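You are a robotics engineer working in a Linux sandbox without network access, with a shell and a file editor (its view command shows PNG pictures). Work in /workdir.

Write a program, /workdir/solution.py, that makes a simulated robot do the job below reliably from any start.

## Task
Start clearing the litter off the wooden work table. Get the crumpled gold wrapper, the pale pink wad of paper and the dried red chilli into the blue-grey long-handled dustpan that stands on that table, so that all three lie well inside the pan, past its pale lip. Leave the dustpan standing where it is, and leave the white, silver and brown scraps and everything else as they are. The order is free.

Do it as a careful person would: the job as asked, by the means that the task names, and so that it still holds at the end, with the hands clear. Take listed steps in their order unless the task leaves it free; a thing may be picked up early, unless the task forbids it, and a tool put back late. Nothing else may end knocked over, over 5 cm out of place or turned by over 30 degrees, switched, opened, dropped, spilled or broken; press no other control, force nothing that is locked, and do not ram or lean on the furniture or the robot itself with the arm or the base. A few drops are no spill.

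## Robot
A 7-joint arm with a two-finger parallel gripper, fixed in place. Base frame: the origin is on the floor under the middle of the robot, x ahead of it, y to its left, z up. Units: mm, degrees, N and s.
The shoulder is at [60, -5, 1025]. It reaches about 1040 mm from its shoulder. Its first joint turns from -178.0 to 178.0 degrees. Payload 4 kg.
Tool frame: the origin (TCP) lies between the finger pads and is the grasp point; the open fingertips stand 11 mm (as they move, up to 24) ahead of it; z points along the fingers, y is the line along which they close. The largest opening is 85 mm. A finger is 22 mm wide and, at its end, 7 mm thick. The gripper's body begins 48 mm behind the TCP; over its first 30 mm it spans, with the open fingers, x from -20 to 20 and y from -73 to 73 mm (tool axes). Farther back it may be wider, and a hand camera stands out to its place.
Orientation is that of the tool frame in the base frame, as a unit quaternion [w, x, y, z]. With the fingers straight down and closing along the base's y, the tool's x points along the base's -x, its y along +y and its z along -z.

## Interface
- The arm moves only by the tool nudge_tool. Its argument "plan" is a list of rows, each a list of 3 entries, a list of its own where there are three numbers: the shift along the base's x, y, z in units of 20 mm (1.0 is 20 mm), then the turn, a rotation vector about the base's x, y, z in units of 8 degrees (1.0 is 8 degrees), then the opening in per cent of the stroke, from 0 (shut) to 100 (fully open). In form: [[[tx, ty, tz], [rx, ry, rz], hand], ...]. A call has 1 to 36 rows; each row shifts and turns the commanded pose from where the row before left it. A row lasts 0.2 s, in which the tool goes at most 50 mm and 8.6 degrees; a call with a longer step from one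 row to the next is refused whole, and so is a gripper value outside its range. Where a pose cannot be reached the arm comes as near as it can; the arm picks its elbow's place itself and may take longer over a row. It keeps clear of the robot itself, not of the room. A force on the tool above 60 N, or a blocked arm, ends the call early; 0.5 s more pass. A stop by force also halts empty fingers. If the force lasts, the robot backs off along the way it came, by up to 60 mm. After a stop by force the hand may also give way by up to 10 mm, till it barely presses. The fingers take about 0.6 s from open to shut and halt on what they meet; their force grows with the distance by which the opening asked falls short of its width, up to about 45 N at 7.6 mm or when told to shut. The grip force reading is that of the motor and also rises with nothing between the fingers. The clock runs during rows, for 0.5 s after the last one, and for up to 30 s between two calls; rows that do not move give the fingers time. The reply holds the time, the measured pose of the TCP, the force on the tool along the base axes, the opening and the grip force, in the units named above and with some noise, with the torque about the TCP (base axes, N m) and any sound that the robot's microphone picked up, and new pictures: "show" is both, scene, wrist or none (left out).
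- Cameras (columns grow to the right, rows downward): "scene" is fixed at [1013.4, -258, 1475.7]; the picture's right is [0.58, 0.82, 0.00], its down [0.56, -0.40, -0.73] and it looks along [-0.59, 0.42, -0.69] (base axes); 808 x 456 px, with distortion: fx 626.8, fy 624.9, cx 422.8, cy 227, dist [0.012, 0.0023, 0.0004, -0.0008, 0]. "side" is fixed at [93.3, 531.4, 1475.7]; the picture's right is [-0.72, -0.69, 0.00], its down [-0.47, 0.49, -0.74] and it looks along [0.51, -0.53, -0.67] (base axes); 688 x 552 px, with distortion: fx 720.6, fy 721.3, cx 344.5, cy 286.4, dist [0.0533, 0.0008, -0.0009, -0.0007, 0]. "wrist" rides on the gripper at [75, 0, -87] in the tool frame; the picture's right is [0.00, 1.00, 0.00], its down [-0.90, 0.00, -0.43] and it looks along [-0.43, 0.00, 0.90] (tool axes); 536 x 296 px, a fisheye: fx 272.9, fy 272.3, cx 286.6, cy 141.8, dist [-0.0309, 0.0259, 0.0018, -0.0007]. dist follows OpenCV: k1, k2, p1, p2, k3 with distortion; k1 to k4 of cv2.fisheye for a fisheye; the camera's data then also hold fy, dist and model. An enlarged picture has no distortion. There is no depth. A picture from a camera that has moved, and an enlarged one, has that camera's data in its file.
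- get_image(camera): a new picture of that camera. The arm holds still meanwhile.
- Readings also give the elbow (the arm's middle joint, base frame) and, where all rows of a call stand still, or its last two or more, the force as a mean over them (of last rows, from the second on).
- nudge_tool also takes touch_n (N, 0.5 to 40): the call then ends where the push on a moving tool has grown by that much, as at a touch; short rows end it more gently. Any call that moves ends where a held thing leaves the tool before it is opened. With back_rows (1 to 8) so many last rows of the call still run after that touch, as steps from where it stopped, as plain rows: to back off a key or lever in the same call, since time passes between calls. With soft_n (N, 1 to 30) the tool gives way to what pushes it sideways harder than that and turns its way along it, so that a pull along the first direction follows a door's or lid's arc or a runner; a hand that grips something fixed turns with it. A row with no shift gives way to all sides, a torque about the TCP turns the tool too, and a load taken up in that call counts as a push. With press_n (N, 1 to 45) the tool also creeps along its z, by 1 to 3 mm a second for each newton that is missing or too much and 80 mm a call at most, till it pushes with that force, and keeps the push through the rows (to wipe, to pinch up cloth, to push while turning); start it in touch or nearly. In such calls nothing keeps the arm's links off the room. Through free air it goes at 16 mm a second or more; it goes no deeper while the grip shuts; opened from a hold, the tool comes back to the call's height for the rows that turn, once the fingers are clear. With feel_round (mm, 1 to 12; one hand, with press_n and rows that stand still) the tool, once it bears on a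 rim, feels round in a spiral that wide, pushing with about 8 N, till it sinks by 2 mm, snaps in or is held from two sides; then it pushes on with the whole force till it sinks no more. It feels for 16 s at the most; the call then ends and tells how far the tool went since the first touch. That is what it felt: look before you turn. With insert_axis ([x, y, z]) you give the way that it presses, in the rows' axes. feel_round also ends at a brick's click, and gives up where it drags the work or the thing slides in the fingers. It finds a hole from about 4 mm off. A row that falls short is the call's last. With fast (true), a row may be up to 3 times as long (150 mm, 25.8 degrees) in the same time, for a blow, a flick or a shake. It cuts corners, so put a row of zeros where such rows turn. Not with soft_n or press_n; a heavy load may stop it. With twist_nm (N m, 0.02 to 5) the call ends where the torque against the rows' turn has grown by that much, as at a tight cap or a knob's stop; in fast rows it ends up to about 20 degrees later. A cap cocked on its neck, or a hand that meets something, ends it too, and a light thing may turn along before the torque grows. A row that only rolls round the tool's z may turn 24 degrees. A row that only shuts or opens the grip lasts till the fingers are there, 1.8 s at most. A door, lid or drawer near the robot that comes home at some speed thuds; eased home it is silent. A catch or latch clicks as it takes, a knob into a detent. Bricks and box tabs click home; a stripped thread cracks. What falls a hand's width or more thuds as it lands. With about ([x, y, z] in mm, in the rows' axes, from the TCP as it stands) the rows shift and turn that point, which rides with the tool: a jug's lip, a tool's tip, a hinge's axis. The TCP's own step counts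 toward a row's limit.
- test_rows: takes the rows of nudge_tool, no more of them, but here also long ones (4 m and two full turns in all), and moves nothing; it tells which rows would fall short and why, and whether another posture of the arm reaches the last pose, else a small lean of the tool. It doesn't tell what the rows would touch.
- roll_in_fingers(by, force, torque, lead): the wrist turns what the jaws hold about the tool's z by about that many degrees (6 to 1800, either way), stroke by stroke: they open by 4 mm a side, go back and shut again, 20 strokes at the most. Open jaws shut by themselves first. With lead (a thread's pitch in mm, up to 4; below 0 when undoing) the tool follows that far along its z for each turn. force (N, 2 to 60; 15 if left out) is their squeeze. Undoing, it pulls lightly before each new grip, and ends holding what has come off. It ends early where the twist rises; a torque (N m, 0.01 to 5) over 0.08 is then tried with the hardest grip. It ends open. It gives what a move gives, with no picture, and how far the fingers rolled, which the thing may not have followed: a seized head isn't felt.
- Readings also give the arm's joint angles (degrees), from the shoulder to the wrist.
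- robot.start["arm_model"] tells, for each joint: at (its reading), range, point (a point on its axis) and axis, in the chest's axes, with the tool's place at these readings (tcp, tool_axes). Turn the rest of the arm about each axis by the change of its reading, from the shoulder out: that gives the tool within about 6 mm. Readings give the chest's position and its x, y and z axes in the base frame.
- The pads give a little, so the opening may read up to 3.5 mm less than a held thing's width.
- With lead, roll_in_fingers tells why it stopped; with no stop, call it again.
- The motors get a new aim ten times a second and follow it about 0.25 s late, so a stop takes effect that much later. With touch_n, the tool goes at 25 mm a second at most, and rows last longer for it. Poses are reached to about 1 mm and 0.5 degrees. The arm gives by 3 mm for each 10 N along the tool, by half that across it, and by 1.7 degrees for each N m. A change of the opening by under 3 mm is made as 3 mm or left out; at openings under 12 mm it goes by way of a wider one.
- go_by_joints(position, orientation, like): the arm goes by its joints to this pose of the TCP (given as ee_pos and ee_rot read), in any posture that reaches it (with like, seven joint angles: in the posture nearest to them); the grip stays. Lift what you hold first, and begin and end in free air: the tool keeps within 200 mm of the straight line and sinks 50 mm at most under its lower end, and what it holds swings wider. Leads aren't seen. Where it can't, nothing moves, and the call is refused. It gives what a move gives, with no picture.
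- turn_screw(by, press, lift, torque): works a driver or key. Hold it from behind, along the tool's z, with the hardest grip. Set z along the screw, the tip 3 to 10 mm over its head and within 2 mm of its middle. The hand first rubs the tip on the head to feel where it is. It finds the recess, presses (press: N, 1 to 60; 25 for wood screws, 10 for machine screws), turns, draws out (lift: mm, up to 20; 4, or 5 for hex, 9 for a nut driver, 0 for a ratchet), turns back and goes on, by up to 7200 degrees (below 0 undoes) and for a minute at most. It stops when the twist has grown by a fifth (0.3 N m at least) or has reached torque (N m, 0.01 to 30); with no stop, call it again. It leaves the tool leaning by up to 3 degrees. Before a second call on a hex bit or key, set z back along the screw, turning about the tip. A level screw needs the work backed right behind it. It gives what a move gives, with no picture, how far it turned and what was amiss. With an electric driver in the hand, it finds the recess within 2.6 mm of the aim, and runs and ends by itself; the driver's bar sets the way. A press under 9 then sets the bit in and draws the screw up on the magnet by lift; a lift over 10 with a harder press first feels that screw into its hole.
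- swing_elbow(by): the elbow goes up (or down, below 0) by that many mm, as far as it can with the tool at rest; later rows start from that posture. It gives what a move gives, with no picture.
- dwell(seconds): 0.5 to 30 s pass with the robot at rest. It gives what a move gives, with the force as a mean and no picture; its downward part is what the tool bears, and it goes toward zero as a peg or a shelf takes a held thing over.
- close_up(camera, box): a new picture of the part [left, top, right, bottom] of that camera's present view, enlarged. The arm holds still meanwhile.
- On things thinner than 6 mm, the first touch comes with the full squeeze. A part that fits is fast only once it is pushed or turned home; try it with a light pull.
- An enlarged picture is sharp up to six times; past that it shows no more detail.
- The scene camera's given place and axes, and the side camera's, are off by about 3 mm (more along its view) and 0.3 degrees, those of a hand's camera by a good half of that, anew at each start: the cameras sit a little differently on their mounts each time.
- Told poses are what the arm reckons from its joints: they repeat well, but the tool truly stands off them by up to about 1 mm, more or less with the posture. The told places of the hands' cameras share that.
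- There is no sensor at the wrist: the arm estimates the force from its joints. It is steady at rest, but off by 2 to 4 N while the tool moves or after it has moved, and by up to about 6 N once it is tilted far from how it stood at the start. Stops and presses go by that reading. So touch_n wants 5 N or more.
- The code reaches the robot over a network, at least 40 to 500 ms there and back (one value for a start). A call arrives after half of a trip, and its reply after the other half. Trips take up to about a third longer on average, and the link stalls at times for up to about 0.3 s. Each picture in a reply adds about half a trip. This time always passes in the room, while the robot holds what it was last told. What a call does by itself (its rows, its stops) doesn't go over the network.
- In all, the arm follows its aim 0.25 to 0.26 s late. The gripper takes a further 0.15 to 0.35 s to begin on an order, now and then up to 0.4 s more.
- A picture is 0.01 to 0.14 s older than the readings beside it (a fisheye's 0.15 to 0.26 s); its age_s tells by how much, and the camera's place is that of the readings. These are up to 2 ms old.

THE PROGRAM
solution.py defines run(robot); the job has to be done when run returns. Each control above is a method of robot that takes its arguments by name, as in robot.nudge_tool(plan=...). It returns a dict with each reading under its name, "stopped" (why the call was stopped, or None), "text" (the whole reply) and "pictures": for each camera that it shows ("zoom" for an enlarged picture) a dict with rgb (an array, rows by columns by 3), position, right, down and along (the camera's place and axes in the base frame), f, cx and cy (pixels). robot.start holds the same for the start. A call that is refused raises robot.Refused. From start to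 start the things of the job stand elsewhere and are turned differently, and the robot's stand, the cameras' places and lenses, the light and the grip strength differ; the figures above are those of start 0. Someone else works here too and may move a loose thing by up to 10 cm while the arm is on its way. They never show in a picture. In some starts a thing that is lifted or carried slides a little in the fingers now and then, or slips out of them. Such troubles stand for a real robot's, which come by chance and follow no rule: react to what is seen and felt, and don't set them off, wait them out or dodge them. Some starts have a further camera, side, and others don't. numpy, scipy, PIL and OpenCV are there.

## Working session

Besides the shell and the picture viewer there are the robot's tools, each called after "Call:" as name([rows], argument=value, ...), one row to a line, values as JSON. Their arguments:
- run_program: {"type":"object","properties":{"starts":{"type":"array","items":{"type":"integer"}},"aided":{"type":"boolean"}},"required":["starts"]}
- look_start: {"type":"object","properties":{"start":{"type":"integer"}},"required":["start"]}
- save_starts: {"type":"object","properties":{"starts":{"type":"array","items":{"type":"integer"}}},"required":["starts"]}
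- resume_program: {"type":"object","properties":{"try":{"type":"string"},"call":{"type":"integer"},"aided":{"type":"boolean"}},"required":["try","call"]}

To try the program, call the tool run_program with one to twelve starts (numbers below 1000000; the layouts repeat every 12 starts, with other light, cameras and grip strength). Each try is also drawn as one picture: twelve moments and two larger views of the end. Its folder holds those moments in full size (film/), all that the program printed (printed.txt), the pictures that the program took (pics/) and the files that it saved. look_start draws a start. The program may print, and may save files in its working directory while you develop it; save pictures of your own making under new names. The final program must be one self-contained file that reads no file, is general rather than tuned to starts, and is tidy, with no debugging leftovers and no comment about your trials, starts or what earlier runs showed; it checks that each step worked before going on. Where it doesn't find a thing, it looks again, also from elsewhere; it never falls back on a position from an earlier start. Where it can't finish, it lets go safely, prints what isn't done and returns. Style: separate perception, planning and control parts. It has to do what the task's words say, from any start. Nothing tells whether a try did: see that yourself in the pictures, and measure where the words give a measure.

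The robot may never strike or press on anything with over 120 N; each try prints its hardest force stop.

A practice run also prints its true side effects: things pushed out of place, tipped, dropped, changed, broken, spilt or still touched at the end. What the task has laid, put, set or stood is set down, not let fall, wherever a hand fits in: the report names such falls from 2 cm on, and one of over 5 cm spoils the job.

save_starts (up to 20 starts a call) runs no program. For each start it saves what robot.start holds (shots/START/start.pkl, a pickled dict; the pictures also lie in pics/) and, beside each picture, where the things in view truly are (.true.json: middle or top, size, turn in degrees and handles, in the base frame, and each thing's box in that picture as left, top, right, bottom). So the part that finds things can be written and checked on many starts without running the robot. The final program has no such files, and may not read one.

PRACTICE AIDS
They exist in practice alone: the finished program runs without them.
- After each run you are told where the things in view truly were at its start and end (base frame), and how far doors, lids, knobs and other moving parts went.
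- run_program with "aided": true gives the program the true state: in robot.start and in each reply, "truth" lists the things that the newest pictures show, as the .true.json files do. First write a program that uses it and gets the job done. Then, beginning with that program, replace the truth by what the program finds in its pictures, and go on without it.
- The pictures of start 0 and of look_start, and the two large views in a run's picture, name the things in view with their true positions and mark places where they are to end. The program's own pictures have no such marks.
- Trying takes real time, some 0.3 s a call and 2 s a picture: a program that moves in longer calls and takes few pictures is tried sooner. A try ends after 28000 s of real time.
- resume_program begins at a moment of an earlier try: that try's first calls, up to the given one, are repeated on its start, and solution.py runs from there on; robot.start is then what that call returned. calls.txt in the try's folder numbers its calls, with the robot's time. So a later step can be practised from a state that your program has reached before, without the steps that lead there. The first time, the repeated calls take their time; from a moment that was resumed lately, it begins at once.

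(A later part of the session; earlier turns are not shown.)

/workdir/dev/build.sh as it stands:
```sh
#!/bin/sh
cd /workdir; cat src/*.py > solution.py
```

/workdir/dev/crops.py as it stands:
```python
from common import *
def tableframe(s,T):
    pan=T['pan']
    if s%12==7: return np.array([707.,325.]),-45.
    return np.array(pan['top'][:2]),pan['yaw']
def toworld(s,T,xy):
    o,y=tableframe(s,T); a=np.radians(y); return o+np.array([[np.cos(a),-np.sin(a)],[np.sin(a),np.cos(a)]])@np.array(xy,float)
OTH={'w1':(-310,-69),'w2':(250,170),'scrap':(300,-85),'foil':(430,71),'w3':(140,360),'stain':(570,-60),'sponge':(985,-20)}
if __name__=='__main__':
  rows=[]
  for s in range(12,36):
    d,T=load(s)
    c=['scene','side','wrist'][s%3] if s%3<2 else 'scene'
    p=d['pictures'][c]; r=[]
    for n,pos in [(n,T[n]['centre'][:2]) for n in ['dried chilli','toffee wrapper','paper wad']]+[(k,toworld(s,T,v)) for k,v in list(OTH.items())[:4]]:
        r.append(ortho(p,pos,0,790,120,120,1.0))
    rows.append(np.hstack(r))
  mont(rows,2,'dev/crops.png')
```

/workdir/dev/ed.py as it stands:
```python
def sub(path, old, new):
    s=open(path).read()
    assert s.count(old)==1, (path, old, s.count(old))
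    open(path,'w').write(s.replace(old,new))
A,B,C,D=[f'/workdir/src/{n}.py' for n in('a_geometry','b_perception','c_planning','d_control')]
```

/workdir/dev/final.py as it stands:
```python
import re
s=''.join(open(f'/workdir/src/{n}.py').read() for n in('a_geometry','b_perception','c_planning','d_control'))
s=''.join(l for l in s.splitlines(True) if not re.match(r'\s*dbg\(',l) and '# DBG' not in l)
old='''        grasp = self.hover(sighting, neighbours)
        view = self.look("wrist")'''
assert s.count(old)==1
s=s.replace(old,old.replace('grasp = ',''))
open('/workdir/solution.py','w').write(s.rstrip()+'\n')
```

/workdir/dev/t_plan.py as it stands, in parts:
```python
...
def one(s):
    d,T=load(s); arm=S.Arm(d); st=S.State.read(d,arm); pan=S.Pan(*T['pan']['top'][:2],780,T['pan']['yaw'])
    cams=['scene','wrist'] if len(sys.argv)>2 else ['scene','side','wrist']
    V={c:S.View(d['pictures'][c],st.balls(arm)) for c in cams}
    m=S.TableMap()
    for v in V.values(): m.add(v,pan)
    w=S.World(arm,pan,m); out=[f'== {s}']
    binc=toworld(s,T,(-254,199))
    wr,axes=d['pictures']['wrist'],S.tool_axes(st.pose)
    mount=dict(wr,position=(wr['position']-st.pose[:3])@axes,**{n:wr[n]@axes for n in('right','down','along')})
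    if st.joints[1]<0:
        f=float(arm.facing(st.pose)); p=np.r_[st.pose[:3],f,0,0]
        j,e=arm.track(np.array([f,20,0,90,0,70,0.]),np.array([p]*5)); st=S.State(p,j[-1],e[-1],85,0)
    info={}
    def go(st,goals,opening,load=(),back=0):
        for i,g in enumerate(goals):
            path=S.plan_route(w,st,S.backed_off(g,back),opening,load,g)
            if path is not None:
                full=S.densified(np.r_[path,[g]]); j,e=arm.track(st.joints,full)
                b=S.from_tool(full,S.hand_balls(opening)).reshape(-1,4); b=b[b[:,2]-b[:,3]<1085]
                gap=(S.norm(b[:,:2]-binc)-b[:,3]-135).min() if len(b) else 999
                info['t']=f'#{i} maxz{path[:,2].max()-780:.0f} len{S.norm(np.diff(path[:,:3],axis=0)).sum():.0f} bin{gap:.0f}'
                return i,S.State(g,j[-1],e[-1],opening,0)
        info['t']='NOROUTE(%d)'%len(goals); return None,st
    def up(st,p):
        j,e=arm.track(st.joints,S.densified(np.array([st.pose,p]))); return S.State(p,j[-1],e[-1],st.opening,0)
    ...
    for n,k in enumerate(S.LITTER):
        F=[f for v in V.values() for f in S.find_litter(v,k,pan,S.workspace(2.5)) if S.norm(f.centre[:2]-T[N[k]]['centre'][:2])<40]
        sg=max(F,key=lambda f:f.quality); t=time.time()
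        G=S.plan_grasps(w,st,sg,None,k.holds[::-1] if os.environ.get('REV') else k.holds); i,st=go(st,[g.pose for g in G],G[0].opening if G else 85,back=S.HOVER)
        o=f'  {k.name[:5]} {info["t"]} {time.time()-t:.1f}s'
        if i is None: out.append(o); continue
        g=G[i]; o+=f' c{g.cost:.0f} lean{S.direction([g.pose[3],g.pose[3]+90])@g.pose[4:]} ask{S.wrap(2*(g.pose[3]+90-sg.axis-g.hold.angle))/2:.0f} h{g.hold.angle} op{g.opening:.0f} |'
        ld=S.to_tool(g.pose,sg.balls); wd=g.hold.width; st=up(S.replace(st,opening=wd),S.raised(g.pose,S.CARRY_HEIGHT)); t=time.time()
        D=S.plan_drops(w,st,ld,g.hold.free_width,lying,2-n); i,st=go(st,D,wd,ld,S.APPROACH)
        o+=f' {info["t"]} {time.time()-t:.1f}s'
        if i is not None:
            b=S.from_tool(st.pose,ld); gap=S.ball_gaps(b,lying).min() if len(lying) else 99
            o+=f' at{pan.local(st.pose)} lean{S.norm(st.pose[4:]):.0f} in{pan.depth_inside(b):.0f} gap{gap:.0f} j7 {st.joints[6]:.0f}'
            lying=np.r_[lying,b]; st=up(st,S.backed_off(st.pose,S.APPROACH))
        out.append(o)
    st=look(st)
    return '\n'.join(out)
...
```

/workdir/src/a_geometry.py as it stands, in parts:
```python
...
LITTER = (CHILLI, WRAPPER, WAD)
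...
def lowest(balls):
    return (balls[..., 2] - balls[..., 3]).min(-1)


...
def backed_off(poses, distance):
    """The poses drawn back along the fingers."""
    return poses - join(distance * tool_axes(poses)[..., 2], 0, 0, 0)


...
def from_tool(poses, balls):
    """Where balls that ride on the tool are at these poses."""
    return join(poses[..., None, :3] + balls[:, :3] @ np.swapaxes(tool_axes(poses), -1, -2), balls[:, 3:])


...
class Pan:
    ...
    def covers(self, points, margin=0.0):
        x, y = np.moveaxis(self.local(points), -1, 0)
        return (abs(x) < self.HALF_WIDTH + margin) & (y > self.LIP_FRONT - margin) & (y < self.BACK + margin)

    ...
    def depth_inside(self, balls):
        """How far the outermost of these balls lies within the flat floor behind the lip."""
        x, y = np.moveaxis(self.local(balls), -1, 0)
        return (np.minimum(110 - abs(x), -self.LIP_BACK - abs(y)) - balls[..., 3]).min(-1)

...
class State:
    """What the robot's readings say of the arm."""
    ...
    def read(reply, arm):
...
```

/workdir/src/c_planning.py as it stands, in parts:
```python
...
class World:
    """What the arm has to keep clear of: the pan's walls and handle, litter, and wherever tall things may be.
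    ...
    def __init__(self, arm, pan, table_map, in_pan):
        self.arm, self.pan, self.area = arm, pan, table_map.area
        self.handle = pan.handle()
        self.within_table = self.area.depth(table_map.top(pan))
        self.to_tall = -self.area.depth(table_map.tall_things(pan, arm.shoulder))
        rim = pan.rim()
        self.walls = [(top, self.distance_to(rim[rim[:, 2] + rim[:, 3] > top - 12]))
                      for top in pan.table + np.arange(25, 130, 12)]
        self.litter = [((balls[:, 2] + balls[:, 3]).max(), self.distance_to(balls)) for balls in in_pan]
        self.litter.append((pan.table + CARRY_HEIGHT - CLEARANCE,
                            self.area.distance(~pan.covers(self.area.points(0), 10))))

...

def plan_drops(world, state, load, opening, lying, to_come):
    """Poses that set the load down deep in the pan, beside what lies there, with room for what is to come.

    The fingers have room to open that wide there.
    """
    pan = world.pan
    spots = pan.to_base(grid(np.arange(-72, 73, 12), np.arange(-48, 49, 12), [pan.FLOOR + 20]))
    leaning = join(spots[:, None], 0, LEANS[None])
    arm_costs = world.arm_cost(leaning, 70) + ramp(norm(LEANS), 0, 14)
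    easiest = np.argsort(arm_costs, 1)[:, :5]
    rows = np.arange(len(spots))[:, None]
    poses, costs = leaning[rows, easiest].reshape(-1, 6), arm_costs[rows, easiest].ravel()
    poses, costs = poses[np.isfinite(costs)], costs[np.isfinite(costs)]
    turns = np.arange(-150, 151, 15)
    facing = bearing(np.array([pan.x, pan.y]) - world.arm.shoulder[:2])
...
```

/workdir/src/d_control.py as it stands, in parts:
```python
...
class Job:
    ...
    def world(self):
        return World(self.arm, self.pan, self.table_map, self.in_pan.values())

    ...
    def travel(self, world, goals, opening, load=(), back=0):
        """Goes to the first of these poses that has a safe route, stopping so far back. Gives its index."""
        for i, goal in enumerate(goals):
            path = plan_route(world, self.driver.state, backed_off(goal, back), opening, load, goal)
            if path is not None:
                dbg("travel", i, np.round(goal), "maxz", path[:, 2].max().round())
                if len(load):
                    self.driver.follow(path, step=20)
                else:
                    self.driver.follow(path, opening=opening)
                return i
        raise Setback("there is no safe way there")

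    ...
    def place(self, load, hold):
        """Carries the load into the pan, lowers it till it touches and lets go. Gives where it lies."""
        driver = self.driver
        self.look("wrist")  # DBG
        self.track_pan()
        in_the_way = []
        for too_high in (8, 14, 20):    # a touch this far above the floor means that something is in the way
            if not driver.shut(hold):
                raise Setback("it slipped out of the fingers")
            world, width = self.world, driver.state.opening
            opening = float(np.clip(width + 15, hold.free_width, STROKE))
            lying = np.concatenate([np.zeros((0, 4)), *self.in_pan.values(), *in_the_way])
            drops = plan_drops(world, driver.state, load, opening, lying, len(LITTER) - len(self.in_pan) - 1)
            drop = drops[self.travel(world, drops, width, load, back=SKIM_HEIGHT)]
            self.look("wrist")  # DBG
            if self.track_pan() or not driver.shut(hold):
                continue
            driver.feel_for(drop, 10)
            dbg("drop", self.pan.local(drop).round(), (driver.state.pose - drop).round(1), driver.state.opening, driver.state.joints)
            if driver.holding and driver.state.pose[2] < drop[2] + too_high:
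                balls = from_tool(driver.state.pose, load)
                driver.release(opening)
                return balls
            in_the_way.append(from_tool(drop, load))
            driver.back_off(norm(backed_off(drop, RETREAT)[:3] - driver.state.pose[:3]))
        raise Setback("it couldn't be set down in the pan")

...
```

```bash
cd /workdir && python3 - <<'E'
import sys; sys.path.insert(0,'dev')
from ed import *
sub(C,'''        self.litter = [((balls''','''        self.lying = np.concatenate([np.zeros((0, 4)), *in_pan])
        self.litter = [((balls''')
sub(C,'def plan_drops(world, state, load, opening, lying, to_come):','def plan_drops(world, state, load, opening, to_come):')
sub(C,'''    pan = world.pan
    spots =''','''    pan, lying = world.pan, world.lying
    spots =''')
sub(D,'''            world, width = self.world, driver.state.opening
''','''            world = World(self.arm, self.pan, self.table_map, [*self.in_pan.values(), *in_the_way])
            width = driver.state.opening
''')
sub(D,'''            lying = np.concatenate([np.zeros((0, 4)), *self.in_pan.values(), *in_the_way])
''','')
sub(D,'load, opening, lying, len(LITTER)','load, opening, len(LITTER)')
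s=open('dev/t_plan.py').read()
s=s.replace("w=S.World(arm,pan,m); out=","w=S.World(arm,pan,m,[]); inp=[]; out=")
s=s.replace("D=S.plan_drops(w,st,ld,g.hold.free_width,lying,2-n); i,st=go(st,D,wd,ld,S.APPROACH)","w=S.World(arm,pan,m,inp); D=S.plan_drops(w,st,ld,g.hold.free_width,2-n); i,st=go(st,D,wd,ld,S.SKIM_HEIGHT)")
s=s.replace("lying=np.r_[lying,b]; st=up(st,S.backed_off(st.pose,S.APPROACH))","lying=np.r_[lying,b]; inp.append(b); st=up(st,S.backed_off(st.pose,S.RETREAT))")
s=s.replace("                return i,S.State(g,","""                if len(load):
                    L=S.from_tool(full,load); ins=pan.depth_inside(L)>0; h=S.lowest(L)-783
                    info['t']+=f' hin{h[ins].max():.0f}/{np.median(h[ins]):.0f} out{h[~pan.covers(L,10).all(1)].min()+3:.0f}'
                return i,S.State(g,""")
open('dev/t_plan.py','w').write(s)
E
sh dev/build.sh; python3 dev/t_plan.py "range(12)" | grep -v look | cut -c1-200 | sed 's/ [0-9.]*s c/ c/'
```

```text
== 0
  dried #0 maxz370 len281 bin288 c2 lean[0. 0.] ask0 h90 op45 | #0 maxz67 len257 bin83 hin18/16 out42 0.8s at[-12. -12.] lean5 in33 gap99 j7 46
  gold  #0 maxz93 len244 bin83 c6 lean[0. 0.] ask0 h15 op85 | #0 maxz60 len233 bin108 hin18/15 out42 0.8s at[-48. -36.] lean0 in29 gap20 j7 -46
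  pink  #0 maxz99 len346 bin108 c3 lean[0. 0.] ask-0 h107 op63 | #0 maxz66 len377 bin151 hin27/26 out42 0.7s at[36.  0.] lean5 in52 gap14 j7 -28
== 1
  dried #0 maxz370 len287 bin223 c2 lean[0. 0.] ask0 h90 op43 | #0 maxz67 len244 bin147 hin17/16 out42 0.9s at[ 12. -12.] lean5 in30 gap99 j7 -30
  gold  #0 maxz93 len351 bin137 c6 lean[0. 0.] ask0 h15 op85 | #0 maxz60 len331 bin145 hin17/15 out42 0.7s at[ 48. -36.] lean0 in31 gap21 j7 53
  pink  #0 maxz99 len246 bin145 c4 lean[0. 0.] ask0 h107 op65 | #0 maxz66 len332 bin85 hin37/28 out42 0.6s at[-60. -12.] lean5 in31 gap27 j7 86
== 2
  dried #0 maxz370 len353 bin263 c2 lean[0. 0.] ask0 h90 op44 | #0 maxz67 len311 bin138 hin16/15 out42 0.8s at[-12. -24.] lean5 in35 gap99 j7 -27
  gold  #0 maxz93 len171 bin129 c6 lean[0. 0.] ask0 h15 op85 | #0 maxz61 len155 bin135 hin22/19 out42 0.6s at[ 36. -36.] lean5 in36 gap13 j7 69
  pink  #0 maxz99 len423 bin134 c7 lean[5. 0.] ask0 h107 op50 | #0 maxz70 len516 bin67 hin41/31 out42 0.5s at[-48.  -0.] lean10 in43 gap14 j7 68
== 3
  dried #0 maxz370 len436 bin282 c2 lean[0. 0.] ask0 h90 op43 | #0 maxz72 len360 bin163 hin41/15 out42 0.7s at[ -0. -48.] lean0 in34 gap99 j7 -49
  gold  #0 maxz93 len453 bin154 c10 lean[0. 0.] ask0 h15 op85 | #0 maxz65 len499 bin119 hin28/26 out42 0.7s at[12. 12.] lean5 in54 gap31 j7 -92
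  pink  #0 maxz99 len290 bin123 c4 lean[0. 0.] ask-0 h107 op61 | #0 maxz69 len337 bin86 hin38/29 out42 0.7s at[-60.   0.] lean5 in30 gap30 j7 -40
== 4
  dried #0 maxz370 len319 bin217 c2 lean[0. 0.] ask0 h90 op43 | #0 maxz66 len308 bin125 hin18/15 out42 0.8s at[-12. -12.] lean0 in36 gap99 j7 -38
  gold  #0 maxz106 len429 bin85 c7 lean[0. 0.] ask0 h15 op85 | #0 maxz75 len455 bin115 hin23/19 out42 0.7s at[ 48. -36.] lean0 in33 gap19 j7 73
  pink  #0 maxz103 len344 bin145 c4 lean[0. 0.] ask0 h107 op66 | #0 maxz67 len437 bin54 hin38/36 out42 0.7s at[-48.  12.] lean7 in45 gap15 j7 37
== 5
  dried #0 maxz370 len309 bin314 c3 lean[-0. -2.] ask0 h90 op43 | #0 maxz67 len403 bin147 hin16/14 out42 0.8s at[ 12. -12.] lean5 in31 gap99 j7 -31
  gold  #0 maxz93 len358 bin137 c6 lean[0. 0.] ask0 h15 op85 | #0 maxz60 len336 bin147 hin22/15 out42 0.6s at[ 48. -36.] lean0 in36 gap15 j7 62
  pink  #0 maxz99 len234 bin147 c4 lean[0. 0.] ask0 h107 op60 | #0 maxz66 len313 bin103 hin31/28 out42 0.6s at[-48.  -0.] lean5 in39 gap28 j7 -76
== 6
  dried #0 maxz370 len357 bin261 c3 lean[0. 0.] ask-0 h90 op43 | #0 maxz66 len379 bin135 hin17/15 out42 0.8s at[  0. -12.] lean0 in47 gap99 j7 -31
  gold  #0 maxz93 len418 bin125 c7 lean[0. 0.] ask0 h15 op85 | #0 maxz60 len414 bin142 hin16/14 out42 0.7s at[ 36. -36.] lean0 in35 gap16 j7 52
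  pink  #0 maxz99 len425 bin142 c4 lean[0. 0.] ask-0 h107 op60 | #0 maxz68 len513 bin77 hin38/37 out42 0.8s at[-48.  12.] lean7 in44 gap16 j7 -100
== 7
  dried #0 maxz370 len430 bin181 c2 lean[0. 0.] ask0 h90 op45 | #0 maxz238 len1303 bin73 hin209/122 out42 1.4s at[ 24. -12.] lean15 in33 gap99 j7 76
  gold  #0 maxz244 len678 bin72 c6 lean[0. 0.] ask0 h15 op85 | #0 maxz141 len681 bin70 hin100/44 out42 1.2s at[-24. -36.] lean25 in25 gap22 j7 -23
  pink  #0 maxz140 len1022 bin75 c15 lean[-15.   5.] ask-10 h107 op62 | #0 maxz150 len1004 bin75 hin97/54 out42 0.9s at[72. 12.] lean5 in19 gap30 j7 117
== 8
  dried #0 maxz370 len282 bin246 c1 lean[0. 0.] ask0 h90 op43 | #0 maxz66 len204 bin104 hin21/17 out42 0.8s at[ 12. -12.] lean0 in33 gap99 j7 61
  gold  #0 maxz93 len407 bin101 c7 lean[0. 0.] ask0 h15 op85 | #0 maxz75 len358 bin97 hin36/17 out42 0.7s at[-24. -48.] lean5 in29 gap18 j7 1
  pink  #0 maxz99 len431 bin117 c3 lean[0. 0.] ask0 h107 op61 | #0 maxz70 len506 bin153 hin42/36 out42 0.7s at[48. 12.] lean10 in38 gap12 j7 -32
== 9
  dried #0 maxz370 len304 bin299 c3 lean[ 0. -2.] ask0 h90 op43 | #0 maxz72 len391 bin147 hin16/14 out42 0.9s at[ 12. -12.] lean5 in31 gap99 j7 -29
  gold  #0 maxz93 len511 bin133 c6 lean[0. 0.] ask0 h15 op85 | #0 maxz60 len515 bin170 hin25/20 out42 0.8s at[ 48. -36.] lean0 in31 gap23 j7 -94
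  pink  #0 maxz103 len515 bin174 c4 lean[0. 0.] ask-0 h107 op66 | #0 maxz76 len606 bin89 hin38/30 out42 0.6s at[-60.  -0.] lean5 in31 gap34 j7 -61
== 10
  dried #0 maxz370 len333 bin336 c1 lean[0. 0.] ask0 h90 op43 | #0 maxz66 len335 bin158 hin17/15 out42 0.8s at[ -0. -48.] lean0 in39 gap99 j7 -69
  gold  #0 maxz93 len405 bin121 c7 lean[0. 0.] ask0 h15 op85 | #0 maxz62 len483 bin70 hin27/26 out42 0.7s at[-36.  -0.] lean7 in46 gap20 j7 30
  pink  #0 maxz99 len534 bin74 c4 lean[0. 0.] ask-0 h107 op61 | #0 maxz66 len550 bin151 hin26/26 out42 0.7s at[36.  0.] lean5 in51 gap24 j7 -31
== 11
  dried #0 maxz370 len349 bin263 c1 lean[0. 0.] ask0 h90 op43 | #0 maxz66 len367 bin94 hin17/15 out42 0.6s at[  0. -12.] lean0 in44 gap99 j7 86
  gold  #0 maxz93 len332 bin94 c6 lean[0. 0.] ask0 h15 op85 | #0 maxz67 len290 bin112 hin39/24 out42 0.5s at[-36. -36.] lean0 in29 gap15 j7 6
  pink  #0 maxz122 len334 bin117 c7 lean[-15.  -0.] ask0 h107 op68 | #0 maxz75 len561 bin153 hin26/24 out42 0.6s at[60. 12.] lean5 in31 gap27 j7 -79
```

```bash
cd /workdir && python3 dev/final.py && awk 'length>120' solution.py | head && grep -n -i -E "dbg|debug|truth|open\(" solution.py | head; wc -l solution.py; python3 -c "import ast;ast.parse(open('solution.py').read())"
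```

```text
1481 solution.py
```

```bash
cd /workdir && cat src/a_geometry.py | head -150; wc -l src/*.py
```

```text
"""Picks the gold wrapper, the pink wad and the red chilli off the table and sets them down in the dustpan.

Parts: shapes and kinematics, perception, planning, control.
Units are mm and degrees, in the base frame unless said otherwise.

A pose is [x, y, z, heading, lean_x, lean_y]: the TCP, the compass direction of the tool's x (the
camera's side), and the angle and direction by which the wrist leans away from above the TCP.
Bodies are modelled as sets of balls, rows of [x, y, z, radius].
"""
from dataclasses import dataclass, replace
from itertools import permutations

import cv2
import numpy as np
from scipy.optimize import minimize
from scipy.spatial import cKDTree
from scipy.spatial.transform import Rotation


# ======================================================================================
# Shapes and kinematics
# ======================================================================================

@dataclass(frozen=True)
class Hold:
    """A way to hold a piece of litter."""
    angle: float        # from its length to the line along which the fingers close
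    leeway: float       # how far that angle may well be off
    width: float        # the opening of the fingers when they are shut on it
    squeeze: float      # they are told to shut by at least this much more
    free_width: float   # an opening in which it can't stay hooked


@dataclass(frozen=True)
class Kind:
    """A piece of litter."""
    name: str
    height: float
    length: float       # of its coloured part, seen from above
    width: float
    hue: tuple          # see View
    holds: tuple        # in the order in which they are tried


CHILLI = Kind("dried red chilli", 12, 72, 12, (0.6, 0.3), (Hold(90, 8, 13, 9, 32),))
# The wad's parallel faces lie a little askew of its length; squeezed from elsewhere, it may shoot out.
WAD = Kind("pink wad", 26, 44, 34, (-0.09, 0.39), (Hold(107, 7, 21, 9, 54),))
# The wrapper is a wedge, so it is squeezed gently: end to end, or across where it lies upside down.
WRAPPER = Kind("gold wrapper", 24, 60, 40, (-0.13, -0.08), (Hold(15, 6, 60, 2.5, 78), Hold(85, 5, 36, 2.5, 62)))
LITTER = (CHILLI, WRAPPER, WAD)
STALK = 35          # the chilli's dark stalk reaches this far past its red body

STROKE = 85.0       # widest opening of the fingers
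WRIST_BACK = 309.5  # from the TCP back to the wrist joint
UP = np.array([0.0, 0.0, 1.0])


def direction(degrees):
    """Level unit vectors in these compass directions."""
    angle = np.radians(degrees)
    return np.stack([np.cos(angle), np.sin(angle)], -1)


def bearing(vector):
    return np.degrees(np.arctan2(vector[..., 1], vector[..., 0]))


def wrap(degrees):
    return (degrees + 180) % 360 - 180


def norm(vectors):
    return np.linalg.norm(vectors, axis=-1)


def excess(value, limit=0.0):
    return np.maximum(value - limit, 0.0)


def grid(*axes):
    """All combinations of the values on these axes, one to a row."""
    return np.stack(np.meshgrid(*axes, indexing="ij"), -1).reshape(-1, len(axes)).astype(float)


def join(*columns):
    """Stacks arrays side by side along their last axis; a plain number fills a column."""
    shape = np.broadcast_shapes(*(np.shape(c)[:-1] for c in columns))
    return np.concatenate([np.broadcast_to(c, shape + (np.shape(c)[-1:] or (1,))) for c in columns], -1)


def ball_gaps(balls, others):
    """The gap from each of the balls to the nearest of the others."""
    gaps = np.full(balls.shape[:-1], np.inf)
    for other in others:
        gaps = np.minimum(gaps, norm(balls[..., :3] - other[:3]) - other[3])
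    return gaps - balls[..., 3]


def lowest(balls):
    return (balls[..., 2] - balls[..., 3]).min(-1)


def tool_axes(poses):
    """The tool's x, y and z at these poses, as the columns of matrices."""
    flat = np.reshape(poses, (-1, 6))
    x = join(direction(flat[:, 3]), 0)
    upright = np.stack([x, np.cross(-UP, x), np.broadcast_to(-UP, x.shape)], -1)
    lean = Rotation.from_rotvec(join(-flat[:, 5:6], flat[:, 4:5], 0), degrees=True).as_matrix()
    return (lean @ upright).reshape(np.shape(poses)[:-1] + (3, 3))


def backed_off(poses, distance):
    """The poses drawn back along the fingers."""
    return poses - join(distance * tool_axes(poses)[..., 2], 0, 0, 0)


def raised(poses, distance):
    return poses + np.multiply.outer(distance, [0, 0, 1, 0, 0, 0])


def from_tool(poses, balls):
    """Where balls that ride on the tool are at these poses."""
    return join(poses[..., None, :3] + balls[:, :3] @ np.swapaxes(tool_axes(poses), -1, -2), balls[:, 3:])


def to_tool(pose, balls):
    return join((balls[:, :3] - pose[:3]) @ tool_axes(pose), balls[:, 3:])


def finger_reach(opening):
    """How far the fingertips stand ahead of the TCP."""
    return np.interp(opening, [17, 30, 42, 59, 72, STROKE], [24, 23.1, 22, 18.6, 15.2, 10.5])


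def fingertips(opening):
    """The corners of the fingertips in the tool frame, as small balls."""
    return np.array([[x, side * (opening / 2 + y), finger_reach(opening) - 1.5, 1.5]
                     for side in (-1, 1) for x in (-9.5, 9.5) for y in (1.5, 5.5)])


def closing_fingertips(opening, width):
    """All the places that the fingertips pass while they shut on a thing of this width."""
    return np.concatenate([fingertips(between) for between in np.linspace(width, opening, 3)])


def hand_balls(opening):
    """The fingers, the gripper's body, its cameras and the last link, in the tool frame."""
    half, tip = opening / 2, finger_reach(opening)
    finger = [(x, half + 3.5, tip - back, 7) for x in (-6, 6) for back in (7, 19)]
    finger += [(0, half + 7, tip - 32, 14), (0, half + 13, tip - 46, 19),
  317 src/a_geometry.py
  408 src/b_perception.py
  330 src/c_planning.py
  440 src/d_control.py
    6 src/e_dbg.py
 1501 total
```

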